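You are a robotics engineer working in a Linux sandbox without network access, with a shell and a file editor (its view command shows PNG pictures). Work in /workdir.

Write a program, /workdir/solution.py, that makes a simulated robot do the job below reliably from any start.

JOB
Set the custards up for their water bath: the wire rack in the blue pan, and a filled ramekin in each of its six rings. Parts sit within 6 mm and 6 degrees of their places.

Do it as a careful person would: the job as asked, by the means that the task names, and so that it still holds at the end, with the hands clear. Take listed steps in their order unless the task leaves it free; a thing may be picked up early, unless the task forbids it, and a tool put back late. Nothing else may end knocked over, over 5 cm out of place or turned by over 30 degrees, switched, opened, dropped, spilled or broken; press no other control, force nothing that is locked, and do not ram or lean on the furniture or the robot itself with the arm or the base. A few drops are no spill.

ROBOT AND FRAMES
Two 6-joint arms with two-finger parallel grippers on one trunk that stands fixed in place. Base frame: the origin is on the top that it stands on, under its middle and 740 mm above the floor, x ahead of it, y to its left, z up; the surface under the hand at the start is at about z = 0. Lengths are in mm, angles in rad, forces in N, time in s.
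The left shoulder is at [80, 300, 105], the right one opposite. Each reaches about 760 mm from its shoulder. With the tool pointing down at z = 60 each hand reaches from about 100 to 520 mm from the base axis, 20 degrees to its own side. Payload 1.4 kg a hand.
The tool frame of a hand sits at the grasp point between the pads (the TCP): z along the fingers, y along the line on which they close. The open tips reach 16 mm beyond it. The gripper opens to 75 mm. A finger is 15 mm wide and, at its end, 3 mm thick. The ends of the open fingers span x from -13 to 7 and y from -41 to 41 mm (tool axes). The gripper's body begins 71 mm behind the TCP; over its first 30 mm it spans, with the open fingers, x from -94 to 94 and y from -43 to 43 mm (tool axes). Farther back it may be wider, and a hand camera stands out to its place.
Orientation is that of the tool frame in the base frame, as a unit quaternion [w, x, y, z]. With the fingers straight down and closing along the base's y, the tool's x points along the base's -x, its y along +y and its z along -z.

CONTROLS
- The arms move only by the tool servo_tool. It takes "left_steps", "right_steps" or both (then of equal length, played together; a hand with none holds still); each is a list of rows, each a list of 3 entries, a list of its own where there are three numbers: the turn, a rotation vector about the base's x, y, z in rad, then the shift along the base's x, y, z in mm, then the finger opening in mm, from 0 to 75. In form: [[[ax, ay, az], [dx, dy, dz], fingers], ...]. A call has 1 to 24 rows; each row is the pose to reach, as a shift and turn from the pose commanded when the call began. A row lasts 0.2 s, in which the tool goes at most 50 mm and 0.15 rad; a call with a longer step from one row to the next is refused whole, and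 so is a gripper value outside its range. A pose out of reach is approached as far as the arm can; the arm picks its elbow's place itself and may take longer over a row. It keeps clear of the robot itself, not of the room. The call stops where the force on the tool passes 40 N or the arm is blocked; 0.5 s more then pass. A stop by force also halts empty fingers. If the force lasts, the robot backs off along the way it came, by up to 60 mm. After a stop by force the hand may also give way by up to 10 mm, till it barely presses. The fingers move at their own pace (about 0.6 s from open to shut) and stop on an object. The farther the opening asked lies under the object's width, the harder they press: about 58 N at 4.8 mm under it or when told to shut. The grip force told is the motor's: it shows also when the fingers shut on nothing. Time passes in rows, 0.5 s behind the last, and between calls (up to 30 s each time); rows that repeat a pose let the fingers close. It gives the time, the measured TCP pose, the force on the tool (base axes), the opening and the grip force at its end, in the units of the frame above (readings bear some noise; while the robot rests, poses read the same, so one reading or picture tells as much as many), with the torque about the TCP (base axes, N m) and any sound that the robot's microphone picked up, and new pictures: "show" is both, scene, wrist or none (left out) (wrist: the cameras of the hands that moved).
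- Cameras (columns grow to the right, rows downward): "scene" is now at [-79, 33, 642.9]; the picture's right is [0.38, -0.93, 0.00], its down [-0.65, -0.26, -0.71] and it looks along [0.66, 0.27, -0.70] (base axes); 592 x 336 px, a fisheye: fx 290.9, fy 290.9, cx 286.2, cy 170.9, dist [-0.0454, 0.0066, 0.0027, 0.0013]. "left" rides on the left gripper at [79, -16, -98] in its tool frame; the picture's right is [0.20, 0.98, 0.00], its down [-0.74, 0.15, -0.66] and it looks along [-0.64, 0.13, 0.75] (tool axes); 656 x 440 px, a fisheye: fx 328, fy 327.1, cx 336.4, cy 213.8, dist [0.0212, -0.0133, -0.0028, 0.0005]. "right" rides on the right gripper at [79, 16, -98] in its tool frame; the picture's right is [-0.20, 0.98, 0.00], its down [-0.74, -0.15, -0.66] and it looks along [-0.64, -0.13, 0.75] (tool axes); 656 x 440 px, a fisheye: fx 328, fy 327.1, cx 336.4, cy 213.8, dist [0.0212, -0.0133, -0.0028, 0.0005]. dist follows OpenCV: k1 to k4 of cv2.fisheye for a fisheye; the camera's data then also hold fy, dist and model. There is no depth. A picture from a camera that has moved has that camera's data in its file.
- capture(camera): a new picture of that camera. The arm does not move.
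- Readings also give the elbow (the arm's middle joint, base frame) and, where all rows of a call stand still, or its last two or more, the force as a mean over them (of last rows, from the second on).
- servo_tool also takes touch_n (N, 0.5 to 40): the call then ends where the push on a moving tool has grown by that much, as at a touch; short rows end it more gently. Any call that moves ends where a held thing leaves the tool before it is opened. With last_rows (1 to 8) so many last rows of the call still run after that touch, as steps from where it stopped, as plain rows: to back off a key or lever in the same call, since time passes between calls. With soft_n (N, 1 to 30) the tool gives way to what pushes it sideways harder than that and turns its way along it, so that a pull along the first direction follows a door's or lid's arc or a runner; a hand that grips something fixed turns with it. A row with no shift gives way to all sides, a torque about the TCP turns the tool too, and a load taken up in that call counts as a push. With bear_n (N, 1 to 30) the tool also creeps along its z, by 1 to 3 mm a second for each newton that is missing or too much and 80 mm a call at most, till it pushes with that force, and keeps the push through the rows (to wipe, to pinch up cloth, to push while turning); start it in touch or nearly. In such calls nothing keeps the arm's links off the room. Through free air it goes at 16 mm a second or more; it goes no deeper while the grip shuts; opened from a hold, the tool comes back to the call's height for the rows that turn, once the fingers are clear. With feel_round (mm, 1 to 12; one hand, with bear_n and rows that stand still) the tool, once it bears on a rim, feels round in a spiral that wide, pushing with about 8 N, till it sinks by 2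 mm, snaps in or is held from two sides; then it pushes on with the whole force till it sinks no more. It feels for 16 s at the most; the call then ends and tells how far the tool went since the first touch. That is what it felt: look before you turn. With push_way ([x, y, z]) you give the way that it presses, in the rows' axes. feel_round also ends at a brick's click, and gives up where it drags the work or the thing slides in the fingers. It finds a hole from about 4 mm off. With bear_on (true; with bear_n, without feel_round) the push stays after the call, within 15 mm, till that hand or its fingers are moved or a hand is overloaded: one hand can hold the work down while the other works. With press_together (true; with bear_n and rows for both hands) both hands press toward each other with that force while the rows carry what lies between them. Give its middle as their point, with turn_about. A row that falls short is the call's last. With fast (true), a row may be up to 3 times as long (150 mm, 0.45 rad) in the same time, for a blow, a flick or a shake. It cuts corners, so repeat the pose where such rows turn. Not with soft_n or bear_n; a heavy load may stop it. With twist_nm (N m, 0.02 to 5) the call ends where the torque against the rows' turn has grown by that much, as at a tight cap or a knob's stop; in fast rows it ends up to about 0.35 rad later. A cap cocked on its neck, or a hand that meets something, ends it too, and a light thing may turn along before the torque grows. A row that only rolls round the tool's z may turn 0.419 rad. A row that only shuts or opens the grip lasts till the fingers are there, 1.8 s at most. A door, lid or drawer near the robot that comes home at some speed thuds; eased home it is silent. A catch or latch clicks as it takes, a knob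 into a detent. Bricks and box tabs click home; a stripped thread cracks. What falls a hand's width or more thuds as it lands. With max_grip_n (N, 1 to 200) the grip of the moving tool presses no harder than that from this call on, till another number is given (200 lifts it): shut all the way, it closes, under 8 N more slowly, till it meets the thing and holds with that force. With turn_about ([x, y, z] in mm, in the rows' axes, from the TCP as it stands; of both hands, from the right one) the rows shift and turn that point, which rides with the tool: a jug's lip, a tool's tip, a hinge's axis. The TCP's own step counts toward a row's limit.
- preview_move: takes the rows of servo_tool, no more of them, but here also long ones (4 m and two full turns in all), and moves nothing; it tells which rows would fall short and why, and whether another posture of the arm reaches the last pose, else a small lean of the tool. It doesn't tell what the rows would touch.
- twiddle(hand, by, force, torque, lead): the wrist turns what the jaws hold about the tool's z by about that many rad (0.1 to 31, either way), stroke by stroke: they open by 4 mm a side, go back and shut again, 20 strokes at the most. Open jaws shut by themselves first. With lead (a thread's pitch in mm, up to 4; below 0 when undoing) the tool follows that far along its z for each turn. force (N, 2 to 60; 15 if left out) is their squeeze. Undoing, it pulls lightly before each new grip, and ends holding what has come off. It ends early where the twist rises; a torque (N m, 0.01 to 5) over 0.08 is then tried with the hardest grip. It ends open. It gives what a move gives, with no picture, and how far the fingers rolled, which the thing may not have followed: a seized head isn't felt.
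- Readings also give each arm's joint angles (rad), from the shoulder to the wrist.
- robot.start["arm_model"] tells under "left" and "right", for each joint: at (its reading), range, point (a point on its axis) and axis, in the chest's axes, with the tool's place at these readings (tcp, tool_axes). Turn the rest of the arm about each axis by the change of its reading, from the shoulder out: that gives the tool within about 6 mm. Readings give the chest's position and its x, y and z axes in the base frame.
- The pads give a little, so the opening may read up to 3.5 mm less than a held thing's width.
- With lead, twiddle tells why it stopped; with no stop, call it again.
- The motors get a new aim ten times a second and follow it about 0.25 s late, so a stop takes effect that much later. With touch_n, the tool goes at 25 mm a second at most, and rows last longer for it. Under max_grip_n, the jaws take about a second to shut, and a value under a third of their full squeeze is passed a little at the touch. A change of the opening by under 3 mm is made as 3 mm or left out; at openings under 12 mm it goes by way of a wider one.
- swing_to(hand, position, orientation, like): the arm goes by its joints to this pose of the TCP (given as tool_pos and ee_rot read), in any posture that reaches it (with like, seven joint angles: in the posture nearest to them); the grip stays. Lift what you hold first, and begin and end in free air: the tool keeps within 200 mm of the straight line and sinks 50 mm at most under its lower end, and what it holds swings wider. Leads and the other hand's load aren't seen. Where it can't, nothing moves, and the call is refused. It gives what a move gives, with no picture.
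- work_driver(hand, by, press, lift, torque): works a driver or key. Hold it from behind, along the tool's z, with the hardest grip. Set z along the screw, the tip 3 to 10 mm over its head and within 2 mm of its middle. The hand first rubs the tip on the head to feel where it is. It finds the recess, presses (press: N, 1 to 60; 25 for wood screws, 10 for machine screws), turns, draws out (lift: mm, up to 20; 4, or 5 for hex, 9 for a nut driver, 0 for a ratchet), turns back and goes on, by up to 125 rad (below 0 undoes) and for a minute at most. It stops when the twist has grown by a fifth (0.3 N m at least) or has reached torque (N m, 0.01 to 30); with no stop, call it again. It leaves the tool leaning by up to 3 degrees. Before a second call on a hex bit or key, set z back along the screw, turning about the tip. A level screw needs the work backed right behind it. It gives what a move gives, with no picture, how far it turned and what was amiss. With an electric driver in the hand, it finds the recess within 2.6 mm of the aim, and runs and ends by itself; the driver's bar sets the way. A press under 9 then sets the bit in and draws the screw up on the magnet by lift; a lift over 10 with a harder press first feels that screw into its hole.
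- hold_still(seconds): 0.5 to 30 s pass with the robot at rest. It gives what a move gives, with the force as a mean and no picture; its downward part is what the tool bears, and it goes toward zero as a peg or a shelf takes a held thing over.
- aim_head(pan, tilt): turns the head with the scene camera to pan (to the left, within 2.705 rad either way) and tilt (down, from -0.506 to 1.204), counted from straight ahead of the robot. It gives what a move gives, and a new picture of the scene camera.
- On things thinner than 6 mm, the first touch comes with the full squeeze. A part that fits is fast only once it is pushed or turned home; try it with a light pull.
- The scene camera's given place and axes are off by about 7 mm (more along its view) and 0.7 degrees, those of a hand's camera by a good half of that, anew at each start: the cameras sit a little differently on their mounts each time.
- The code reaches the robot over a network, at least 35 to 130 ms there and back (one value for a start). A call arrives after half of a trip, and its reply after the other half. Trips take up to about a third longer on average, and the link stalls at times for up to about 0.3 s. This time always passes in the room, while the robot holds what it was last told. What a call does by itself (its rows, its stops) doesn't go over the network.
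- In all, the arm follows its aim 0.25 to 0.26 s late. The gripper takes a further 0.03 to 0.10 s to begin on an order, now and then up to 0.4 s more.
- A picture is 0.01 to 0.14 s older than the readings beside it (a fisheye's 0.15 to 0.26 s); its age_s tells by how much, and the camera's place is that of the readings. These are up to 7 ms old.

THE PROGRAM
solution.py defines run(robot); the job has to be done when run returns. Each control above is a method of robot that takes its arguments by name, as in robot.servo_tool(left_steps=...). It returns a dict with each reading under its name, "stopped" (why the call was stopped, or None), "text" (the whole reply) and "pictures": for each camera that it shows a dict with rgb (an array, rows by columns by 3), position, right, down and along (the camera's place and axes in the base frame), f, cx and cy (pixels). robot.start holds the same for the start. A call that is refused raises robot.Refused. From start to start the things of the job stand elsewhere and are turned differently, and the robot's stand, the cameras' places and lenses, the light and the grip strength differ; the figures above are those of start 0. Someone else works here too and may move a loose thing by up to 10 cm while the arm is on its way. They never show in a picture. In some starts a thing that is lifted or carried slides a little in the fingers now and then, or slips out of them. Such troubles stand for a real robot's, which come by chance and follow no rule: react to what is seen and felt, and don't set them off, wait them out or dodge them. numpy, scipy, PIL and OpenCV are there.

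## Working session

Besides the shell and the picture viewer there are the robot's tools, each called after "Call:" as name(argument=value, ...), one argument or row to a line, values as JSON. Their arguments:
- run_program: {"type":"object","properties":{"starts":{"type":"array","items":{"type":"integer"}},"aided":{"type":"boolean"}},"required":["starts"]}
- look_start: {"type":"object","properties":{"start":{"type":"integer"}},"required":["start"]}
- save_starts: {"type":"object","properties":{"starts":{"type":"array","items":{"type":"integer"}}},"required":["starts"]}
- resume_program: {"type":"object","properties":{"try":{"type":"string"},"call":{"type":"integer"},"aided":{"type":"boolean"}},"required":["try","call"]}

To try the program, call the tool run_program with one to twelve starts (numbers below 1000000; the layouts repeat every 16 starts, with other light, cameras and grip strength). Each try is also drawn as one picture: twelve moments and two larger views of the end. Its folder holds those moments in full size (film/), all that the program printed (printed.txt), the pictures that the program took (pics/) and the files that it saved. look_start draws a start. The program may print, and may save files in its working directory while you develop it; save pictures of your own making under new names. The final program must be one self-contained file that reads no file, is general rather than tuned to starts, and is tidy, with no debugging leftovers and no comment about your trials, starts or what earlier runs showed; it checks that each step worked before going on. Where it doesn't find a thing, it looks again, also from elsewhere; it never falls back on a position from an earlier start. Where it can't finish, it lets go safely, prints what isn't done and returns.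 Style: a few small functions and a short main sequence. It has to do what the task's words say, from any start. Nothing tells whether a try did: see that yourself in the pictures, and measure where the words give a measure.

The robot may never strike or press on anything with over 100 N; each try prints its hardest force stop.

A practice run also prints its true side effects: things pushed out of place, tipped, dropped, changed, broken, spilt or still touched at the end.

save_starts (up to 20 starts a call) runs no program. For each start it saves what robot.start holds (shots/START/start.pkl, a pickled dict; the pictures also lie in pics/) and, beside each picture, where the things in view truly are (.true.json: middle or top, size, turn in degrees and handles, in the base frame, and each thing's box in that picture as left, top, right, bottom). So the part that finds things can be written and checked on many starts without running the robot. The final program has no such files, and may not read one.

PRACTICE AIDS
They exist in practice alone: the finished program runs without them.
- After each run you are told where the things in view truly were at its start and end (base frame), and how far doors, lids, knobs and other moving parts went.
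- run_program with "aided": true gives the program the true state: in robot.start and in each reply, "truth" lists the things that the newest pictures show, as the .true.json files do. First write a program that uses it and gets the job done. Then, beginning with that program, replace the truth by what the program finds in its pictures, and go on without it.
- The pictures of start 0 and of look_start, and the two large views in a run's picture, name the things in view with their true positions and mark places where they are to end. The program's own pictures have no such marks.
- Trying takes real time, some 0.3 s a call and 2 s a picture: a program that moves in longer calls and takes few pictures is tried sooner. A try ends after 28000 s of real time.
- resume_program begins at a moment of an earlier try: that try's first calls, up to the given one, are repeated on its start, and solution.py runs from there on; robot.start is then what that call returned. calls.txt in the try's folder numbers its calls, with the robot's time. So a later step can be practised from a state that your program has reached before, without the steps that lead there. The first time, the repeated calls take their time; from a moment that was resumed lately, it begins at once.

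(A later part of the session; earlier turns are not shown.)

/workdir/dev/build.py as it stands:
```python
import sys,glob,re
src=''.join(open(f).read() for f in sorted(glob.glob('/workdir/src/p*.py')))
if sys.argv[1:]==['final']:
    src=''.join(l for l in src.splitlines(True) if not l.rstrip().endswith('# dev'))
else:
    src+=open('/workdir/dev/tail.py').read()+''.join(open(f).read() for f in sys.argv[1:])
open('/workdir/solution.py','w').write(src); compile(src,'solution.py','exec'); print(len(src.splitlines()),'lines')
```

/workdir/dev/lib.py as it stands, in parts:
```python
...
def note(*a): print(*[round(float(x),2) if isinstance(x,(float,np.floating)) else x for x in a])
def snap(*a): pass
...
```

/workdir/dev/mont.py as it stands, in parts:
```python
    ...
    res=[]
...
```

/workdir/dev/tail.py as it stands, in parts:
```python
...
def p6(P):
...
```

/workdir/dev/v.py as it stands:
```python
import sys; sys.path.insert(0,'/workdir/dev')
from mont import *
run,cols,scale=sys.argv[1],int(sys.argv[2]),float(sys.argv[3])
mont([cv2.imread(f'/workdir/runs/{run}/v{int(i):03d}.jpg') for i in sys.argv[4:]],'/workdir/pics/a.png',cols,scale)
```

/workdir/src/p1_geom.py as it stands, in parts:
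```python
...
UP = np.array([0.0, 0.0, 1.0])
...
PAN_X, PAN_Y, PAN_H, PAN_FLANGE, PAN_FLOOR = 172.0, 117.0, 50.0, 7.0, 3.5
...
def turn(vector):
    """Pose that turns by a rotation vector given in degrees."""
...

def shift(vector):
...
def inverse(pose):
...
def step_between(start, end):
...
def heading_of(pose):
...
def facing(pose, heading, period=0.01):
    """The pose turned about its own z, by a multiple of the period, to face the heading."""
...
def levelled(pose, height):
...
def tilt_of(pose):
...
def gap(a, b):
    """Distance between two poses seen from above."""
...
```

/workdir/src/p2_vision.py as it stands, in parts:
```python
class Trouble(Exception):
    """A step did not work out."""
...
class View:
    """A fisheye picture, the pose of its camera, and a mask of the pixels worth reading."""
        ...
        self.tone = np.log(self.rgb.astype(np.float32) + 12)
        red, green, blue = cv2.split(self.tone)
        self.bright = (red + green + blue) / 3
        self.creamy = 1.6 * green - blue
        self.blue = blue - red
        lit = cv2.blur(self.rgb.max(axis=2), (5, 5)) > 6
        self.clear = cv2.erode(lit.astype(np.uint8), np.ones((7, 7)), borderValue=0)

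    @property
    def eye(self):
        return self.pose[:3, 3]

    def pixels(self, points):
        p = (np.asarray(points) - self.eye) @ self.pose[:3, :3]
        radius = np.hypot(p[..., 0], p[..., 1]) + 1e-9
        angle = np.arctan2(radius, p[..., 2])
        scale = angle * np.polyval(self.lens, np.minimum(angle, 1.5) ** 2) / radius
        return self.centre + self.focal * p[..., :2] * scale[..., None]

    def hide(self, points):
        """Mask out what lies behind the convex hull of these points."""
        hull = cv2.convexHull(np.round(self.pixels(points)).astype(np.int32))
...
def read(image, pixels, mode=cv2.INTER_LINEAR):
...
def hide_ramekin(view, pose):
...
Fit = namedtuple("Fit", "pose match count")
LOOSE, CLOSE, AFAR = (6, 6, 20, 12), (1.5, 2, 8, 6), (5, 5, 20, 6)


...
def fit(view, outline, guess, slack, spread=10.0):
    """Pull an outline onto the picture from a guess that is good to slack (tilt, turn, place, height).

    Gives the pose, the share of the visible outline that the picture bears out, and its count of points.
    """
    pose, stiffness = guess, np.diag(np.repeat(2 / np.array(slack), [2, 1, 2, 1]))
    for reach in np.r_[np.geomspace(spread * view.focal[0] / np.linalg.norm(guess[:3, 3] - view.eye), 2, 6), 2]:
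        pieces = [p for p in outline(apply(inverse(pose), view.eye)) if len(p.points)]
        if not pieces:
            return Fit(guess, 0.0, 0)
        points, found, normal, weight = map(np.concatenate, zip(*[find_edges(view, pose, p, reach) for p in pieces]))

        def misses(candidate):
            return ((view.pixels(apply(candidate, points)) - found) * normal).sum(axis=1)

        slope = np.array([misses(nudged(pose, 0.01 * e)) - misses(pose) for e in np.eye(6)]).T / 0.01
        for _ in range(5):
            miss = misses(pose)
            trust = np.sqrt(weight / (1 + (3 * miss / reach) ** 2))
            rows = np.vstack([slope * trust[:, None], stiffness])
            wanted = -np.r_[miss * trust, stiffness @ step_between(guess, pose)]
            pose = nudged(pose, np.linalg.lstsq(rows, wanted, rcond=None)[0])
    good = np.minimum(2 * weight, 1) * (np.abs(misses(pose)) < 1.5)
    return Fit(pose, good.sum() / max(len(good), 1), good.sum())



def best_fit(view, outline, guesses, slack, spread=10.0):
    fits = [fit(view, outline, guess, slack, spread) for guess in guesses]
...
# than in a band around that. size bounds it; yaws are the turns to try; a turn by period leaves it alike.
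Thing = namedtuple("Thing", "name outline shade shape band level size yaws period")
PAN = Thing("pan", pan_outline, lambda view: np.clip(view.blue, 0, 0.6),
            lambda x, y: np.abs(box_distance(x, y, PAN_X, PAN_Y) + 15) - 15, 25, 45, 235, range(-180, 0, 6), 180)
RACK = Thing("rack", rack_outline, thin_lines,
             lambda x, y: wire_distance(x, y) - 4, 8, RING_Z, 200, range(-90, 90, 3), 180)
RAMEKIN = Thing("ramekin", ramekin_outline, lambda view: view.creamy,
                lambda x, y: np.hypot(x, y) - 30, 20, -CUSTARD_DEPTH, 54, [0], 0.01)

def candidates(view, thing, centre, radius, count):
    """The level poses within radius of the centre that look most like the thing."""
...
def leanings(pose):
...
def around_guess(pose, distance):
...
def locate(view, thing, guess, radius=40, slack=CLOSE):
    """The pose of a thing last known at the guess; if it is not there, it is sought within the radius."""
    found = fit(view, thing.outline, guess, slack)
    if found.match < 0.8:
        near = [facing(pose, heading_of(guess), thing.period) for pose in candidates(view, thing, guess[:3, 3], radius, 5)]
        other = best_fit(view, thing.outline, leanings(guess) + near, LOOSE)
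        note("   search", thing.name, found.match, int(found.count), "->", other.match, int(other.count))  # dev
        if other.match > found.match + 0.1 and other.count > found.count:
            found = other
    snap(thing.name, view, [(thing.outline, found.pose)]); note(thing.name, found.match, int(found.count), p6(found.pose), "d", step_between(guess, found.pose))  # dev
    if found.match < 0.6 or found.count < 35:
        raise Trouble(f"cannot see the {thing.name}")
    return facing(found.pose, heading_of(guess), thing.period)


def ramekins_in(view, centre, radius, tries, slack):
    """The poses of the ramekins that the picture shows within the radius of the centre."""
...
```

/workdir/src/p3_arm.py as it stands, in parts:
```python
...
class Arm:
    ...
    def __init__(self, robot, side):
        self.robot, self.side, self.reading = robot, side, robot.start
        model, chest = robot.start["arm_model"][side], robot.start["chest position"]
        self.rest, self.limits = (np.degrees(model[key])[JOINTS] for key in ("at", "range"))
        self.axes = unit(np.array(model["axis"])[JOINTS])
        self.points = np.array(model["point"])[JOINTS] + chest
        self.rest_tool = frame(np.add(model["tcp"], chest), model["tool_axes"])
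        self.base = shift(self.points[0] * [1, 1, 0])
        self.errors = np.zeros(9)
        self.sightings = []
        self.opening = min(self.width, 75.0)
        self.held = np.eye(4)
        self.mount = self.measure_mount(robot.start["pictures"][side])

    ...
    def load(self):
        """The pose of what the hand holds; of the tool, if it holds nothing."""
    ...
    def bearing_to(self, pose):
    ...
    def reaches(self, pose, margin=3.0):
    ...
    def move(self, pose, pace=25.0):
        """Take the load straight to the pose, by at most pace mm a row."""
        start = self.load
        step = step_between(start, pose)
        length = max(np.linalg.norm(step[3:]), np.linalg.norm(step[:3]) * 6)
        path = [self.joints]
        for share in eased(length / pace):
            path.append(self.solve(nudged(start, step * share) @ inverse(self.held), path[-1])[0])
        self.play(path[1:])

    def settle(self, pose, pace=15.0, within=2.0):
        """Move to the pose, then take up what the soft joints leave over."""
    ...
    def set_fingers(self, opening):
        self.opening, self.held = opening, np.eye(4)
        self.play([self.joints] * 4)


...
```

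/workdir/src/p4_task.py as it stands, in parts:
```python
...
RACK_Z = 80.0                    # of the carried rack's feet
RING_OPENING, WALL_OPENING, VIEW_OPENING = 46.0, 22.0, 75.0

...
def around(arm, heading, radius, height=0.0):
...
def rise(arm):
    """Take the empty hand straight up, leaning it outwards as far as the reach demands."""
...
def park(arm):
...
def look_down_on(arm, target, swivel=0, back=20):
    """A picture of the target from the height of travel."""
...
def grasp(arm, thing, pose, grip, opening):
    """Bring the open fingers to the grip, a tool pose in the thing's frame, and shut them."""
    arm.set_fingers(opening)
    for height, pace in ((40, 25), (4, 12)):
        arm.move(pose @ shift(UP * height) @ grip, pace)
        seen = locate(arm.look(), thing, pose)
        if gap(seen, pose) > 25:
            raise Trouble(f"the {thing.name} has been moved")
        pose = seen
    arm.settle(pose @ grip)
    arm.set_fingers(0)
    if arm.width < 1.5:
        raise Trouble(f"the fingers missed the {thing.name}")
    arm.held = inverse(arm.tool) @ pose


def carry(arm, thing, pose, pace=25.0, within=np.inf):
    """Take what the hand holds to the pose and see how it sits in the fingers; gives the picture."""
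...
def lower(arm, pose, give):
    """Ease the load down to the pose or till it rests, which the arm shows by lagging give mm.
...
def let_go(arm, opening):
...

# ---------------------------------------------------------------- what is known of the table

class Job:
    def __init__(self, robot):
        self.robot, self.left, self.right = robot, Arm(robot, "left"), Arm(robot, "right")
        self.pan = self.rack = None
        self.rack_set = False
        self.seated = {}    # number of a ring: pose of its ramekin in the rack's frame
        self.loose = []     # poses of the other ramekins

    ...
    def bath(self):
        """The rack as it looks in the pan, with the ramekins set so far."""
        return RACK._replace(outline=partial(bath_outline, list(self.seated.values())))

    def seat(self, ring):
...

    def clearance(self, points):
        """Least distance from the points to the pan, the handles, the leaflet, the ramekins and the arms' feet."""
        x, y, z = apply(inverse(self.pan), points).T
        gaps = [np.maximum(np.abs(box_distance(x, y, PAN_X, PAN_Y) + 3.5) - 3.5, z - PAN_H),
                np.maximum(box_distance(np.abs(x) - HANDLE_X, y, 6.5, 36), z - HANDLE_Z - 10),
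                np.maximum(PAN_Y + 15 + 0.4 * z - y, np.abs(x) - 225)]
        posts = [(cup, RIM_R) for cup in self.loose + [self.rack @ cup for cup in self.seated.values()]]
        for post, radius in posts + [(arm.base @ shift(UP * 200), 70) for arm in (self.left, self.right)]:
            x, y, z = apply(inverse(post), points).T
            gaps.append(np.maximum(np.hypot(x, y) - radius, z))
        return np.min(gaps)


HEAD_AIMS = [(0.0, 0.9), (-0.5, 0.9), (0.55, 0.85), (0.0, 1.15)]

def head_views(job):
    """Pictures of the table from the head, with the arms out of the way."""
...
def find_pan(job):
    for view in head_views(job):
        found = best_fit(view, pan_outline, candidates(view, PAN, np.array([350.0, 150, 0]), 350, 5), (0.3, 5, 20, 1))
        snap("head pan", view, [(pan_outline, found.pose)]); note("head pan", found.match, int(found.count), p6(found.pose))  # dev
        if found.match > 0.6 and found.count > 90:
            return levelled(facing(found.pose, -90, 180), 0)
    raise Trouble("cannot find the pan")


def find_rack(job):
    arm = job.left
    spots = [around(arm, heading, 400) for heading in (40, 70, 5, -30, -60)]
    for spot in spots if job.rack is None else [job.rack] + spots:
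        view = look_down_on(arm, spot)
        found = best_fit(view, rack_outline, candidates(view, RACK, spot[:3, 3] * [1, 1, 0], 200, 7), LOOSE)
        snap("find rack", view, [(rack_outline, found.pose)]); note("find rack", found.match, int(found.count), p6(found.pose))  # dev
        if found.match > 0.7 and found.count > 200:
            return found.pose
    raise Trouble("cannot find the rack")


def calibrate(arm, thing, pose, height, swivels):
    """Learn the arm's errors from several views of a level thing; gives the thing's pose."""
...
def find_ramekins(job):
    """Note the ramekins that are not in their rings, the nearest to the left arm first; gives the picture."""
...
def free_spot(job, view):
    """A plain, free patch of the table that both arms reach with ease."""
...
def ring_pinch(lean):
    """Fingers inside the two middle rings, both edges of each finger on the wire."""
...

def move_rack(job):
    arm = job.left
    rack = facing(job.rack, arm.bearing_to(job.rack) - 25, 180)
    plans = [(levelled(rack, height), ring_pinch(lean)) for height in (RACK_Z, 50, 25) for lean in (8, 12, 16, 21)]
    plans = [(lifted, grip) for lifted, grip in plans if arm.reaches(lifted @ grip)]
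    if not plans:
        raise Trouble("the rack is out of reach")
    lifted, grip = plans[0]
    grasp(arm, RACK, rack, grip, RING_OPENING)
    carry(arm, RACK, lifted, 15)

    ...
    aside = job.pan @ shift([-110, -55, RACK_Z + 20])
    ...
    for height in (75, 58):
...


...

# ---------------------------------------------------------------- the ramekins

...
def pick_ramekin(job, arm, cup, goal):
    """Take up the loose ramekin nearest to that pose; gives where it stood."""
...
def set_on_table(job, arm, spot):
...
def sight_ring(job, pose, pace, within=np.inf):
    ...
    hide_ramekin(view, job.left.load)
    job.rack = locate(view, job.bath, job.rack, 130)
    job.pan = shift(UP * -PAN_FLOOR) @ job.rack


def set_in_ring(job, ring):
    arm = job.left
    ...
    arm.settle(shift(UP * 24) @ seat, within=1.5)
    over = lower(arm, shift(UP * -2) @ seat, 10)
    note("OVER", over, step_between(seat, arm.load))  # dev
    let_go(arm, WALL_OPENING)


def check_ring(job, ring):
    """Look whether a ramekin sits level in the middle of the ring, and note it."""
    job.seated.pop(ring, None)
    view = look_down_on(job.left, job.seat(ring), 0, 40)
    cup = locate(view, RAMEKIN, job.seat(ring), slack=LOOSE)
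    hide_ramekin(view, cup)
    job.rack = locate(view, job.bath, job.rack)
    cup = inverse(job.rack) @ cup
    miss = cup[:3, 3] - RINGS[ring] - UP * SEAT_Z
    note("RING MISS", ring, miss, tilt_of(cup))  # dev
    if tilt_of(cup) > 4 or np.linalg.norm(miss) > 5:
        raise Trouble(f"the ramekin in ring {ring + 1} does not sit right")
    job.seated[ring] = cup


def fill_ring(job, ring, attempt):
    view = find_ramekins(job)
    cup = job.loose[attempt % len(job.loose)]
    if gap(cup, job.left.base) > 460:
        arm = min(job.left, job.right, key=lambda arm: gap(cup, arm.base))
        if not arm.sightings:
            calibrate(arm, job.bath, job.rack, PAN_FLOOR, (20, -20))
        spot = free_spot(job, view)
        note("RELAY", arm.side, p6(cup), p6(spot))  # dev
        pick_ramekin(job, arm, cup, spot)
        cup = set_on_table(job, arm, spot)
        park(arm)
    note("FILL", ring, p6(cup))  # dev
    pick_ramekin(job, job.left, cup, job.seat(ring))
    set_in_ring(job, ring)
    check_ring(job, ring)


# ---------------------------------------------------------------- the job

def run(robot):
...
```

View /workdir/pics/a.png

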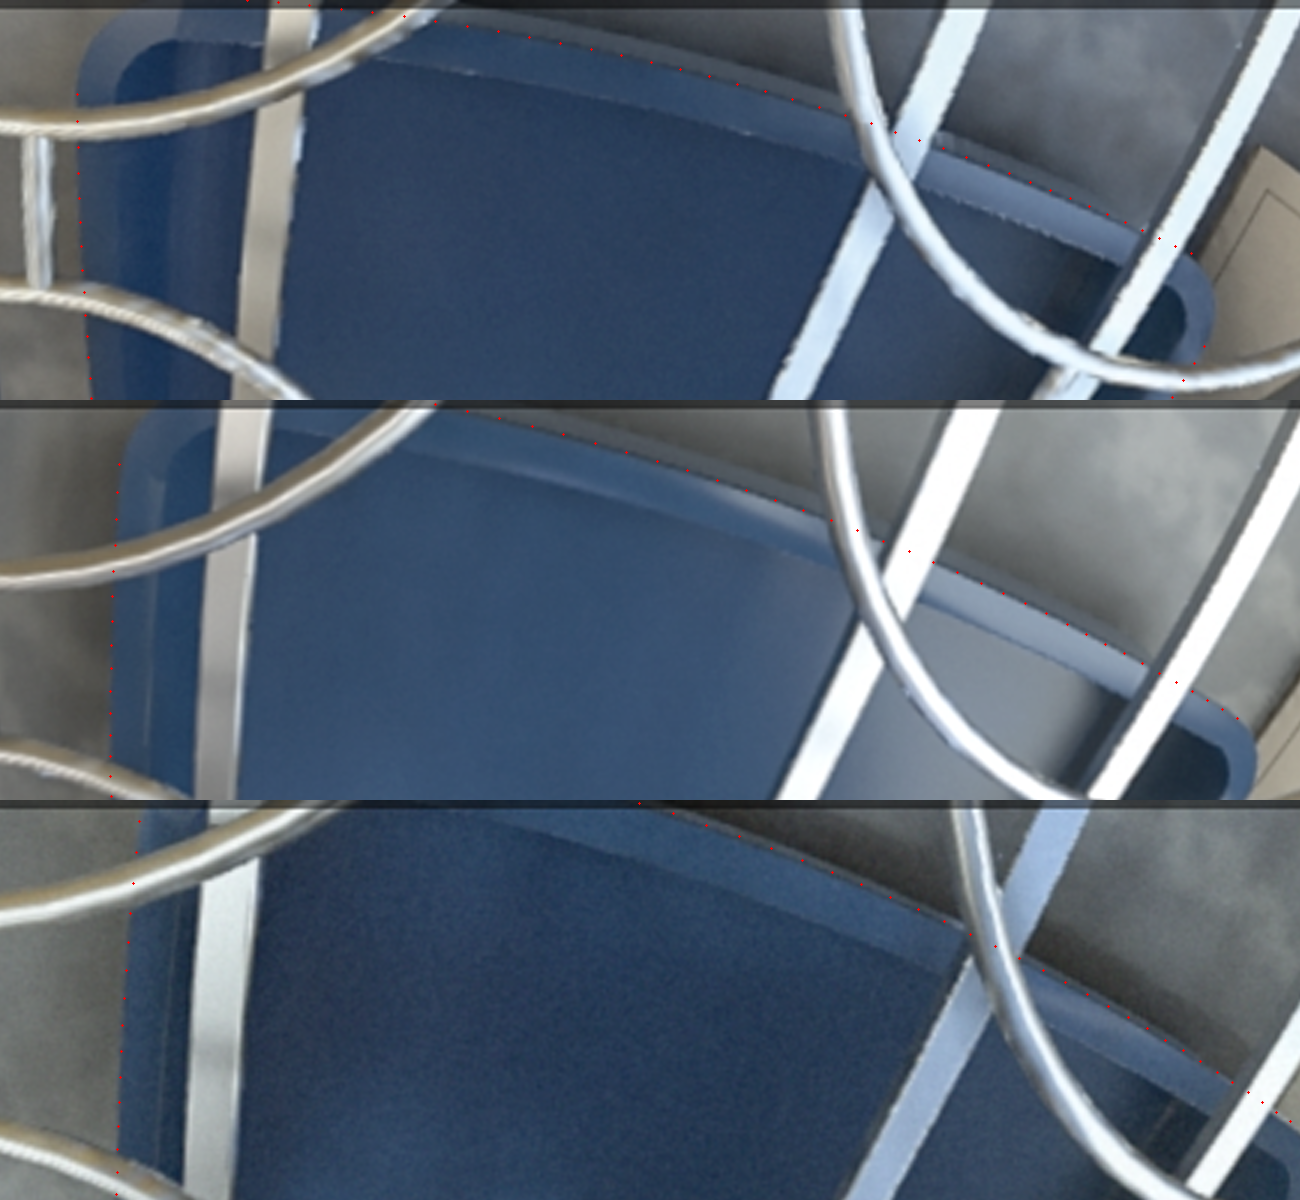

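```bash
cd /workdir; python3 - <<'E'
p='src/p2_vision.py'; s=open(p).read()
s=s.replace('''LOOSE, CLOSE, AFAR = (6, 6, 20, 12), (1.5, 2, 8, 6), (5, 5, 20, 6)
''','''LOOSE, LEVEL, CLOSE, STEADY = (6, 6, 20, 12), (1, 6, 20, 4), (1.5, 2, 8, 6), (0.7, 1, 1.5, 2)
AFAR = (5, 5, 20, 6)
''')
s=s.replace('''    return Fit(pose, good.sum() / max(len(good), 1), good.sum())



''','''    return Fit(pose, good.sum() / max(len(good), 1), good.sum())


''')
s=s.replace('''Thing = namedtuple("Thing", "name outline shade shape band level size yaws period")''','''Thing = namedtuple("Thing", "name outline shade shape band level size yaws period may_tilt")''')
s=s.replace("range(-180, 0, 6), 180)","range(-180, 0, 6), 180, False)").replace("range(-90, 90, 3), 180)","range(-90, 90, 3), 180, True)").replace("[0], 0.01)","[0], 0.01, True)")
old=s[s.index("        near = [facing(pose"):s.index('        note("   search"')]
new='''        near = [facing(pose, heading_of(guess), thing.period) for pose in candidates(view, thing, guess[:3, 3], radius, 5)]
        if thing.may_tilt:
            other = best_fit(view, thing.outline, near + leanings(guess), LOOSE)
        else:
            other = best_fit(view, thing.outline, near, LEVEL)
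'''
s=s.replace(old,new)
open(p,'w').write(s)

p='src/p3_arm.py'; s=open(p).read()
s=s.replace('''        self.held = np.eye(4)
        self.mount''','''        self.held = np.eye(4)    # pose of what the hand holds, in the tool frame
        self.trail = []          # poses that it was taken to since it was grasped
        self.mount''')
s=s.replace('''    @property
    def tool(self):''','''    @property
    def holds(self):
        return self.opening == 0 and self.width > 1.5

    @property
    def tool(self):''')
s=s.replace('''        start = self.load
        step = step_between(start, pose)
''','''        start = self.load
        self.trail.append(start)
        step = step_between(start, pose)
''')
s=s.replace("self.opening, self.held = opening, np.eye(4)","self.opening, self.held, self.trail = opening, np.eye(4), []")
open(p,'w').write(s)

p='src/p4_task.py'; s=open(p).read()
s=s.replace("RING_OPENING, WALL_OPENING, VIEW_OPENING = 46.0, 22.0, 75.0","RING_OPENING, WALL_OPENING = 46.0, 22.0")
s=s.replace('''    if arm.width < 1.5:
        raise Trouble(f"the fingers''','''    if not arm.holds:
        raise Trouble(f"the fingers''').replace('''    if arm.width < 1.5:
        raise Trouble(f"the {thing.name} slipped''','''    if not arm.holds:
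        raise Trouble(f"the {thing.name} slipped''')
s=s.replace('''

# ---------------------------------------------------------------- what is known''','''

def free_hand(arm):
    """Put back what the hand still holds, along the way it came, and lift the hand clear."""
    if arm.holds:
        origin, *way = arm.trail or [arm.load]
        for pose in reversed(way):
            if gap(pose, arm.load) > 10 or pose[2, 3] > arm.load[2, 3] + 10:
                arm.move(pose, 20)
        lower(arm, shift(UP * -10) @ origin, 12)
        let_go(arm, arm.width + 18)
    arm.held = np.eye(4)
    rise(arm)


# ---------------------------------------------------------------- what is known''')
s=s.replace("        self.rack_set = False\n","")
s=s.replace("RACK._replace(outline=partial(bath_outline, list(self.seated.values())))","RACK._replace(outline=partial(bath_outline, list(self.seated.values())), may_tilt=False)")
s=s.replace('''    def clearance(self''','''    def find_bath(self, view):
        self.rack = locate(view, self.bath, self.rack, 130)
        self.pan = shift(UP * -PAN_FLOOR) @ self.rack

    def clearance(self''')
old=s[s.index("HEAD_AIMS = "):s.index("def find_rack")]
new='''def table_views(job):
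    """Pictures of the table: from the head with the arms out of the way, then from the hands."""
    park(job.left)
    park(job.right)
    for pan, tilt in ((0.0, 0.9), (-0.5, 0.9), (0.55, 0.85), (0.0, 1.15)):
        yield View(job.robot.aim_head(pan=pan, tilt=tilt)["pictures"]["scene"])
    for arm, inwards in ((job.left, -1), (job.right, 1)):
        for heading, radius in product((-20, 20, 60), (400, 220)):
            yield look_down_on(arm, around(arm, inwards * heading, radius))
        park(arm)


def find_pan(job):
    for view in table_views(job):
        found = best_fit(view, pan_outline, candidates(view, PAN, np.array([350.0, 150, 0]), 350, 5), (0.3, 5, 20, 1))
        snap("head pan", view, [(pan_outline, found.pose)]); note("head pan", found.match, int(found.count), p6(found.pose))  # dev
        if found.match > 0.6 and found.count > 90:
            return levelled(facing(found.pose, -90, 180), 0)
    raise Trouble("cannot find the pan")


'''
s=s.replace(old,new).replace("in head_views(job)","in table_views(job)")
old=s[s.index("def move_rack"):s.index("# ---------------------------------------------------------------- the ramekins")]
new='''def pick_rack(job):
    arm = job.left
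    rack = facing(job.rack, arm.bearing_to(job.rack) - 25 if gap(job.rack, job.pan) > 100 else -90, 180)
    plans = [(levelled(rack, height), ring_pinch(lean)) for height in (RACK_Z, 50, 25) for lean in (8, 12, 16, 21)]
    plans = [(lifted, grip) for lifted, grip in plans if arm.reaches(lifted @ grip)]
    if not plans:
        raise Trouble("the rack is out of reach")
    lifted, grip = plans[0]
    grasp(arm, RACK, rack, grip, RING_OPENING)
    carry(arm, RACK, lifted, 15)


def set_in_pan(job):
    arm, rack = job.left, job.left.load
    aside = job.pan @ shift([-125, -55, RACK_Z + 20])
    if abs(heading_of(rack) - heading_of(aside)) > 20:
        # The rack is turned well short of the leaflet; the wrist allows the last of the turn only near the pan.
        spot = shift([min(rack[0, 3], aside[0, 3]), rack[1, 3], RACK_Z])
        arm.move(spot @ turn(UP * heading_of(rack)))
        carry(arm, RACK, spot @ turn(UP * max(heading_of(aside), arm.bearing_to(spot) - 105)))
    job.pan = locate(carry(arm, RACK, aside), PAN, job.pan, 130, LEVEL)
    view = carry(arm, RACK, levelled(job.pan, job.pan[2, 3] + RACK_Z), within=2)
    job.pan = locate(view, PAN, job.pan, 130, STEADY)
    place = levelled(job.pan, job.pan[2, 3] + PAN_FLOOR)
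    carry(arm, RACK, shift(UP * 55) @ place, 12)
    arm.settle(shift(UP * 30) @ place, 10, 1.5)
    if lower(arm, shift(UP * -2) @ place, 16) > 12:
        raise Trouble("the rack has caught on the pan's rim")
    job.rack = arm.load
    let_go(arm, RING_OPENING)


def rack_in_place(job):
    """Whether the rack lies flat in the middle of the pan."""
    view = look_down_on(job.left, job.pan, -job.left.bearing_to(job.pan), 60)
    job.rack = facing(locate(view, job.bath._replace(may_tilt=True), job.rack, 130), heading_of(job.pan), 180)
    pan = best_fit(view, pan_outline, around_guess(job.rack @ shift(UP * -PAN_FLOOR), 4), (0.1, 3, 10, 0.3), 5)
    miss = step_between(pan.pose, job.rack)
    note("RACK MISS", pan.match, miss, tilt_of(job.rack), job.rack[2, 3])  # dev
    flat = tilt_of(job.rack) < 3.5 and abs(job.rack[2, 3] - PAN_FLOOR) < 10
    return flat and pan.match > 0.7 and abs(miss[2]) < 4 and np.hypot(*miss[3:5]) < 4.5


def set_rack(job):
    job.pan = find_pan(job)
    job.rack = find_rack(job)
    if not job.left.sightings:
        job.rack = calibrate(job.left, RACK, job.rack, 0, (20, -40))
    if gap(job.rack, job.pan) > 30 or not rack_in_place(job):
        pick_rack(job)
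        set_in_pan(job)
        if not rack_in_place(job):
            raise Trouble("the rack does not sit in the middle of the pan")
    job.rack = calibrate(job.left, job.bath, job.rack, PAN_FLOOR, (-35, 35))


'''
s=s.replace(old,new)
s=s.replace('''    job.rack = locate(view, job.bath, job.rack, 130)
    job.pan = shift(UP * -PAN_FLOOR) @ job.rack


def set_in_ring''','''    job.find_bath(view)


def set_in_ring''')
old=s[s.index("    over = lower(arm, shift(UP * -2) @ seat, 10)"):]
new='''    over = lower(arm, shift(UP * -2) @ seat, 10)
    note("OVER", over, step_between(seat, arm.load))  # dev
    if over > 12:
        raise Trouble("a ramekin has caught on its ring")
    let_go(arm, WALL_OPENING)


def inspect_ring(job, ring):
    """Note whether a ramekin sits right in the ring; gives one that is in the ring's way instead, if any."""
    job.seated.pop(ring, None)
    view = look_down_on(job.left, job.seat(ring), 0, 40)
    cups = ramekins_in(view, job.seat(ring)[:3, 3], 150, 7, LOOSE)
    for cup in cups:
        hide_ramekin(view, cup) if gap(cup, job.seat(ring)) < 95 else None
    job.find_bath(view)
    cup = min(cups, key=partial(gap, job.seat(ring)), default=None)
    if cup is None or gap(cup, job.seat(ring)) > 95:
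        return None
    placed = inverse(job.seat(ring)) @ cup
    note("RING MISS", ring, placed[:3, 3], tilt_of(placed))  # dev
    if tilt_of(placed) > 4 or np.linalg.norm(placed[:3, 3]) > 5:
        return cup
    job.seated[ring] = inverse(job.rack) @ cup
    return None


def fetch_ramekin(job):
    """The pose of a ramekin that the left arm can take; one that is too far is first brought nearer."""
    view = find_ramekins(job)
    cup = job.loose[job.setbacks // 3 % len(job.loose)]
    if gap(cup, job.left.base) > 460:
        arm = min(job.left, job.right, key=lambda arm: gap(cup, arm.base))
        if not arm.sightings:
            park(job.left)
            calibrate(arm, job.bath, job.rack, PAN_FLOOR, (20, -20))
        spot = free_spot(job, view)
        note("RELAY", arm.side, p6(cup), p6(spot))  # dev
        pick_ramekin(job, arm, cup, spot)
        cup = set_on_table(job, arm, spot)
    park(job.right)
    return cup


def fill_ring(job, ring):
    astray = inspect_ring(job, ring)
    if ring not in job.seated:
        cup = fetch_ramekin(job) if astray is None else astray
        note("FILL", ring, p6(cup))  # dev
        pick_ramekin(job, job.left, cup, job.seat(ring))
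        set_in_ring(job, ring)
        inspect_ring(job, ring)
    if ring not in job.seated:
        raise Trouble(f"the ramekin does not sit right in ring {ring + 1}")


# ---------------------------------------------------------------- the job

def persist(job, step, *arguments):
    """Try a step till it works, freeing the hands after each setback; gives whether it did."""
    for job.setbacks in range(8):
        try:
            for arm in (job.left, job.right):
                free_hand(arm)
            step(job, *arguments)
            return True
        except (Trouble, job.robot.Refused) as trouble:
            print("Setback:", trouble)
            note("SETBACK", job.left.reading["time_s"], trouble)  # dev
    return False


def stand_clear(job):
    park(job.left)
    park(job.right)


def run(robot):
    job = Job(robot)
    if persist(job, set_rack):
        for ring in range(6):
            persist(job, fill_ring, ring)
        for ring in list(job.seated):
            persist(job, fill_ring, ring)
        empty = [ring + 1 for ring in range(6) if ring not in job.seated]
        print(f"Not done: no ramekin sits in rings {empty}." if empty else "The rack and all six ramekins are set.")
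    else:
        print("Not done: the rack is not in the pan, and no ramekin is set.")
    persist(job, stand_clear)
'''
s=s.replace(old,new)
s=s.replace("        self.pan = self.rack = None\n","        self.pan = self.rack = None\n        self.setbacks = 0   # in the step at hand\n")
open(p,'w').write(s)
E
python3 dev/build.py
```

```text
1112 lines
```

Call:
run_program(
  starts=[4],
  aided=true,
)

```text
start 4: the program ran to its end; ended at 1743 s after 1075 calls; force stops 0; side effects: none; picture: runs/015_start4/film.png
truly, at the start (base frame, mm): enamel pan middle [389.0, 224.0, 25.0], turned -90.0 degrees; wire rack middle [344.0, 558.0, 47.0], turned 5.0 degrees; filled ramekin middle [181.0, -256.0, 24.0], turned 100.0 degrees; filled ramekin middle [385.0, -153.0, 34.0], turned -1.0 degrees; filled ramekin middle [539.0, -187.0, 30.0], turned 67.0 degrees; filled ramekin middle [126.0, 8.0, 24.0], turned 7.0 degrees; filled ramekin middle [337.0, -42.0, 34.0], turned 4.0 degrees; filled ramekin middle [494.0, -64.0, 34.0], turned 174.0 degrees; ramekin board middle [339.0, -102.0, 5.0], turned -88.0 degrees; bath leaflet middle [627.0, 212.0, 133.0], turned -91.0 degrees
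truly, at the end (base frame, mm): enamel pan middle [389.0, 224.0, 25.0], turned -90.0 degrees; wire rack middle [388.0, 229.0, 51.0], turned -91.0 degrees; filled ramekin middle [181.0, -256.0, 24.0], turned 100.0 degrees; filled ramekin middle [438.0, 119.0, 37.0], turned 97.0 degrees; filled ramekin middle [539.0, -187.0, 30.0], turned 67.0 degrees; filled ramekin middle [333.0, 122.0, 37.0], turned 69.0 degrees; filled ramekin middle [447.0, 337.0, 37.0], turned 76.0 degrees; filled ramekin middle [494.0, -64.0, 34.0], turned 174.0 degrees; ramekin board middle [339.0, -102.0, 5.0], turned -88.0 degrees
Setback: a ramekin has caught on its ring
Setback: a ramekin has caught on its ring
Setback: a ramekin has caught on its ring
Setback: a ramekin has caught on its ring
Setback: a ramekin has caught on its ring
Setback: the ramekin does not sit right in ring 2
Setback: a ramekin is not where it was seen
Setback: a thing lies out of reach
Setback: a thing lies out of reach
Setback: a thing lies out of reach
Setback: a ramekin has caught on its ring
Setback: a thing lies out of reach
Setback: the ramekin does not sit right in ring 3
Setback: the ramekin does not sit right in ring 3
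Setback: a ramekin has caught on its ring
Setback: a ramekin is not where it was seen
Setback: a ramekin is not where it was seen
Setback: cannot see the rack
Setback: a thing lies out of reach
Setback: a thing lies out of reach
Setback: a ramekin has caught on its ring
Setback: a ramekin has caught on its ring
Setback: the ramekin does not sit right in ring 4
Setback: a ramekin is not where it was seen
Setback: a ramekin is not where it was seen
Setback: a ramekin has caught on its ring
Setback: a thing lies out of reach
Setback: a thing lies out of reach
Setback: a ramekin is not where it was seen
Setback: a ramekin is not where it was seen
Setback: a ramekin is not where it was seen
Setback: a ramekin is not where it was seen
Setback: a ramekin is not where it was seen
Setback: a ramekin is not where it was seen
Setback: a thing lies out of reach
Setback: a thing lies out of reach
Setback: the ramekin does not sit right in ring 6
Setback: a ramekin is not where it was seen
Setback: a ramekin is not where it was seen
Setback: a ramekin is not where it was seen
Setback: the ramekin does not sit right in ring 6
Not done: no ramekin sits in rings [2, 3, 4, 5].
```

```bash
cd /workdir; cat runs/015_start4/log.txt | grep -v -E "^    \. |pinch" | sed 's/  snap \([0-9]*\) .*/[\1]/' | tr '\n' '~' | sed 's/\]~\([a-z]\)/] \1/g' | tr '~' '\n' | cut -c1-150 | sed -n 10,75p
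```

```text
[9] pan 0.87 96 [390.6 228.1   1.9   0.2   0.2 -89.5] d [ -0.2   0.2   1.5 -13.6   2.2   1.9]
[10] rack 0.82 177 [389.6 227.3  81.7   0.3  -0.3 -90. ] d [-0.1  0.2 -0.2 -0.1 -0.   0.4]
[11] pan 0.9 81 [389.  227.5   1.2   0.5   0.2 -89.4] d [-0.   0.3  0.1 -1.7 -0.6 -0.7]
   search rack 0.79 168 -> 0.79 169
[12] rack 0.79 168 [389.8 226.3  60.2  -0.3  -0.  -89.5] d [-0.1 -0.1  0.1  0.1 -0.2 -0.2]
[13] rack 0.91 398 [389.5 227.1   3.6   0.3   0.6 -89.2] d [-0.6  0.4  0.1  0.5 -1.7  0.6]
RACK MISS 0.91 [-0.   0.   0.1  2.8  2.6  3.2] 0.64 3.56
[14] rack 0.9 363 [389.9 227.3   3.6   0.5   0.4 -89.3] d [ 0.1  0.2 -0.1  0.4  0.2  0.1] learn left [-0.   0.2  0.3  1.4  0.1 -0.1  7.1 -0.5  2. ] [3
[15] rack 0.92 383 [390.3 224.6   3.1  -0.1   0.6 -89.4] d [-0.3 -0.4  0.3 -0.  -2.6 -0.4] learn left [ 0.   0.2  0.3  1.5  0.2 -0.5  7.6 -1.1  1.9] [
[16]
[17] rack 0.87 306 [391.  228.3   2.9  -0.1  -0.  -89.9] d [ 0.5 -0.1 -0.1  0.8  3.5 -0.3]
   cup? 0.93 113 [ 188.3 -240.2   50.9    3.6   -2.6    0.1]
   cup? 1.0 116 [139.6  16.9  48.4   5.3  -0.    0. ]
   cup? 1.0 123 [ 395.6 -143.    51.4    2.2   -0.9    0. ]
   cup? 0.9 107 [ 545.1 -175.7   52.     9.1   -4.7    1.3]
   cup? 0.96 119 [348.8 -34.5  52.    1.   -1.6   0. ]
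   cup? 0.9 109 [503.1 -54.6  54.2   3.4   0.5   0. ]
[18]
FILL 0 [139.6  16.9  48.4   5.3  -0.    0. ]
   cup? 0.99 107 [124.5   5.   51.1   1.8   0.6  -0. ]
   cup? 0.99 107 [124.6   4.8  50.8   1.8   0.8  -0. ]
   cup? 1.0 108 [124.6   4.8  50.9   1.8   0.8  -0. ]
[19]
[20] ramekin 1.0 114 [123.9   5.   51.7   1.8   0.8 -77.6] d [-0.2 -0.   0.  -0.6  0.   0.6]
[21] ramekin 0.9 86 [124.4   5.9  51.1   1.8   1.1 -77.6] d [-0.3  0.   0.   0.5  0.9 -0.6]
[22] ramekin 0.96 73 [121.3  10.   71.    4.1  -0.7 -77.7] d [ 0.4  1.4 -0.  -1.5  1.7  1.5]
[23] ramekin 0.89 65 [112.1  45.3 158.5   0.6  -0.4 -77.6] d [ 0.3  0.6  0.  -2.1  0.7  1.4]
[24] ramekin 0.85 62 [356.7 324.4 158.7   0.4  -0.3   4.9] d [-0.2  0.5  0.   1.1  0.5 -0.1]
[25] rack 0.89 279 [392.  228.8   3.5  -0.1   0.1 -90. ] d [-0.1  0.1 -0.1  0.9  0.5  0.7]
[26] ramekin 0.84 62 [446.9 336.9 157.7   0.3   0.1   5.8] d [-0.1  0.1  0.  -0.2 -0.2  0.1]
[27] rack 0.89 150 [391.6 227.5   3.9  -0.1   0.  -90.1] d [ 0.1 -0.1 -0.  -0.4 -1.3  0.4]
[28] ramekin 0.9 66 [444.3 336.3 107.4  -0.2   0.7   5.4] d [-0.4 -0.2  0.  -0.3  0.3  0. ]
[29] rack 0.9 175 [390.9 227.    3.6  -0.   -0.1 -90.1] d [ 0.1  0.1 -0.  -0.7 -0.5 -0.3]
[30] ramekin 0.89 66 [443.6 334.7  89.1  -0.1   0.1   5.7] d [-0.1 -0.1  0.  -0.   0.   0.1]
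[31] rack 0.89 172 [390.4 226.9   3.7  -0.1   0.  -90. ] d [-0.1 -0.1  0.  -0.5 -0.2  0. ]
OVER 18.27 [ 1.1 -0.7 -0.3  0.3 -0.2 16.3]
SETBACK 127.6 a ramekin has caught on its ring
[32]
[33] rack 0.88 303 [390.9 228.2   3.3  -0.1   0.  -90. ] d [ 0.  -0.   0.1  0.5  1.4 -0.4]
   cup? 0.92 113 [ 188.3 -240.2   50.9    3.6   -2.7    0.1]
   cup? 1.0 116 [142.   15.7  48.6   5.4   0.2  -0. ]
   cup? 1.0 123 [ 395.9 -143.2   51.2    2.3   -1.1    0. ]
   cup? 0.9 107 [ 545.  -175.9   52.     9.1   -4.9    1.3]
   cup? 0.96 119 [349.1 -34.3  51.7   1.2  -1.5   0. ]
   cup? 0.9 110 [503.  -54.5  54.2   3.3   0.7   0. ]
[34]
FILL 0 [142.   15.7  48.6   5.4   0.2  -0. ]
   cup? 1.0 107 [127.3   4.4  51.2   1.8   0.1  -0. ]
   cup? 0.99 106 [127.4   4.3  51.    1.8   0.2  -0. ]
[35]
[36] ramekin 1.0 116 [126.2   5.   50.6   1.8   0.5 -77.1] d [-0.4  0.   0.  -1.1  0.6 -0.5]
[37] ramekin 0.9 85 [126.7   4.8  51.5   1.7   0.8 -77.1] d [-0.3 -0.1  0.   0.4 -0.2  0.9]
[38] ramekin 0.97 75 [123.6   8.6  68.1   3.9  -1.  -77.1] d [ 0.3  1.7  0.  -1.9  1.8  0.8]
[39] ramekin 0.86 66 [115.3  45.5 161.    0.6   0.2 -77.1] d [ 0.1  0.7 -0.  -1.4  0.5  0.9]
[40] ramekin 0.86 66 [360.2 326.5 156.5   0.2   0.1   5.1] d [-0.2  0.4  0.   1.2  0.7 -0.3]
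[41] rack 0.9 278 [391.7 228.9   3.6  -0.    0.1 -90. ] d [-0.1  0.1 -0.1  0.8  0.7  0.4]
[42] ramekin 0.82 62 [443.9 335.3 157.9   0.2   0.    6.1] d [-0.   0.3  0.  -0.4 -0.7  0.5]
[43] rack 0.9 154 [391.6 228.9   3.8  -0.1   0.1 -90. ] d [ 0.  -0.   0.  -0.1 -0.   0.2]
[44] ramekin 0.9 68 [445.6 338.  106.5  -0.2   0.7   5.3] d [-0.5 -0.3  0.   0.1  1.  -0.6]
[45] rack 0.94 179 [391.2 228.4   4.1  -0.1  -0.  -89.9] d [ 0.1 -0.1  0.1 -0.5 -0.4  0.3]
[46] ramekin 0.88 67 [444.1 336.7  91.4  -0.3   0.2   5.4] d [-0.1  0.1  0.  -0.5 -1.1  0.8]
[47] rack 0.91 175 [391.2 227.2   3.8  -0.3  -0.2 -90.1] d [ 0.1 -0.2 -0.2  0.  -1.3 -0.2]
OVER 18.06 [ 1.1 -0.2  0.1 -0.6  0.6 16.1]
SETBACK 209.2 a ramekin has caught on its ring
[48]
[49] rack 0.88 300 [390.8 228.    2.9  -0.1   0.  -90. ] d [-0.2  0.3  0.2 -0.4  0.8 -1. ]
```

```bash
cd /workdir; grep -B9 -A3 "^OVER" runs/015_start4/log.txt | grep -v snap | cut -c1-150 | head -14; grep -E "^(OVER|RING|SETB|FILL|RELAY)" runs/015_start4/log.txt | cut -c1-110 | head -60; python3 dev/v.py 015_start4 2 1 22 26 30 31
```

```text
    . l t 121.8 n 4 at [443.6 334.7  89. ] miss [-0.1  0.2  0.3 -1.4  0.  -1.9] F [-3.2, 0.5, -3.3] w 4.4  
ramekin 0.89 66 [443.6 334.7  89.1  -0.1   0.1   5.7] d [-0.1 -0.1  0.  -0.   0.   0.1]
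rack 0.89 172 [390.4 226.9   3.7  -0.1   0.  -90. ] d [-0.1 -0.1  0.  -0.5 -0.2  0. ]
    . l t 123.5 n 4 at [445.  335.5  87.7] miss [ 0.2 -0.1  0.2  0.8  0.7  1.3] F [6.2, -0.9, -0.8] w 4.4  
    . l t 124.9 n 4 at [444.7 334.9  85.7] miss [ 0.2  0.  -0.1  0.1 -0.2 -1.1] F [0.9, 0.5, -2.3] w 4.4  
    . l t 126.2 n 4 at [444.4 335.7  81.1] miss [ 0.6 -0.4  0.   0.   0.8  5.1] F [2.5, -0.2, 1.9] w 4.4  
    . l t 127.6 n 4 at [444.7 334.6  78.5] miss [ 1.1 -0.7 -0.2  0.1 -0.3  6.7] F [1.1, -2.1, 5.1] w 4.4  
OVER 18.27 [ 1.1 -0.7 -0.3  0.3 -0.2 16.3]
SETBACK 127.6 a ramekin has caught on its ring
    . l t 129.0 n 4 at [445.  336.3  81. ] miss [-0.6 -0.3 -0.   1.5  1.7 -7.5] F [-3.6, -0.1, -1.4] w 4.4  
    . l t 130.4 n 4 at [442.9 334.2  88.3] miss [-0.9  1.3  0.3 -2.7  0.2 -6.1] F [-3.1, -0.6, -3.9] w 4.4  
--
rack 0.94 179 [391.2 228.4   4.1  -0.1  -0.  -89.9] d [ 0.1 -0.1  0.1 -0.5 -0.4  0.3]
    . l t 204.6 n 5 at [444.6 337.8  90.5] miss [-0.1 -0.2 -0.1 -0.3  1.4  0.9] F [3.0, -0.1, -2.2] w 4.2  
FILL 0 [139.6  16.9  48.4   5.3  -0.    0. ]
OVER 18.27 [ 1.1 -0.7 -0.3  0.3 -0.2 16.3]
SETBACK 127.6 a ramekin has caught on its ring
FILL 0 [142.   15.7  48.6   5.4   0.2  -0. ]
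OVER 18.06 [ 1.1 -0.2  0.1 -0.6  0.6 16.1]
SETBACK 209.2 a ramekin has caught on its ring
FILL 0 [144.3  13.6  48.4   5.5  -0.1   0. ]
OVER 20.32 [ 0.4 -0.8  0.2  1.3 -0.2 18.3]
SETBACK 292.1 a ramekin has caught on its ring
FILL 0 [348.8 -34.2  51.9   1.2  -1.4   0. ]
OVER 18.06 [ 0.9 -0.9 -0.2  1.  -0.1 16.1]
SETBACK 380.4 a ramekin has caught on its ring
FILL 0 [353.8 -36.4  51.1   2.2  -0.2   0. ]
OVER 2.93 [ 0.  -0.3 -0.   0.2  0.1  0.9]
RING MISS 0 [-1.3  3.5 -2.7] 0.52
FILL 1 [146.3  12.   48.6   5.4   0.2  -0. ]
OVER 20.13 [ 0.2 -0.9  0.   0.3  0.  18.1]
SETBACK 521.5 a ramekin has caught on its ring
FILL 1 [148.2  11.4  48.1   5.7   0.3  -0. ]
OVER 3.27 [ 0.  -0.7  0.1 -0.4  1.1  1.3]
SETBACK 613.8 the ramekin does not sit right in ring 2
FILL 1 [464.8 235.6  52.2   1.1  -0.    0. ]
SETBACK 625.2 a ramekin is not where it was seen
RELAY right [ 188.3 -240.2   50.9    3.5   -2.5    0.1] [155.  55.  49.   0.   0.   0.]
SETBACK 631.1 a thing lies out of reach
RELAY right [ 188.8 -240.2   50.5    3.9   -2.2    0.1] [140.  55.  49.   0.   0.   0.]
SETBACK 648.7 a thing lies out of reach
RELAY right [ 188.3 -240.1   50.9    3.6   -2.4    0.1] [140.  55.  49.   0.   0.   0.]
SETBACK 662.7 a thing lies out of reach
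RELAY right [ 395.9 -143.3   51.2    2.4   -1.3    0. ] [155.  55.  49.   0.   0.   0.]
FILL 1 [154.6  54.9  50.2   0.1  -0.5  75. ]
OVER 26.86 [-0.  -0.3  0.1  0.4 -1.6 24.9]
SETBACK 764.6 a ramekin has caught on its ring
RELAY right [ 188.3 -240.1   50.9    3.6   -2.4    0.1] [260. -65.  49.   0.   0.   0.]
SETBACK 811.4 a thing lies out of reach
FILL 2 [164.   64.3  49.1   4.4   1.2  -0. ]
OVER 0.68 [-0.3 -0.5  0.1  0.7 -0.7 -1.3]
SETBACK 880.6 the ramekin does not sit right in ring 3
RING MISS 2 [ 1.6  3.2 -4.5] 0.37
FILL 2 [447.  116.3  59.1  -0.2   0.1  -0. ]
OVER 1.54 [-0.5 -0.6  0.2  0.8  0.6 -0.5]
SETBACK 949.5 the ramekin does not sit right in ring 3
FILL 2 [459.9 236.7  52.9  -0.2  -0.4  -0. ]
OVER 30.62 [-0.4 -0.8  0.2  1.7 -0.5 28.6]
SETBACK 1004.2 a ramekin has caught on its ring
FILL 2 [453.8 126.3  54.1   4.   -1.3  -0.1]
SETBACK 1052.2 a ramekin is not where it was seen
FILL 2 [454.  126.4  54.1   3.9  -1.1  -0.1]
SETBACK 1066.3 a ramekin is not where it was seen
FILL 2 [453.9 126.3  54.1   3.8  -1.2  -0.1]
SETBACK 1112.5 cannot see the rack
RELAY right [ 188.7 -240.2   50.5    3.6   -2.4    0.1] [155.  55.  49.   0.   0.   0.]
SETBACK 1154.0 a thing lies out of reach
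RELAY right [ 188.6 -240.1   50.6    3.7   -2.4    0.1] [140.  55.  49.   0.   0.   0.]
SETBACK 1165.9 a thing lies out of reach
FILL 3 [460.5 238.6  52.4   1.3   1.   -0. ]
OVER 18.39 [ 0.2 -1.2 -0.   0.9 -0.1 16.4]
SETBACK 1217.0 a ramekin has caught on its ring
FILL 3 [466.7 232.5  54.2  -1.8 -13.7  -0.4]
OVER 19.48 [ 0.5 -0.9  0.1  1.1  0.6 17.5]
```

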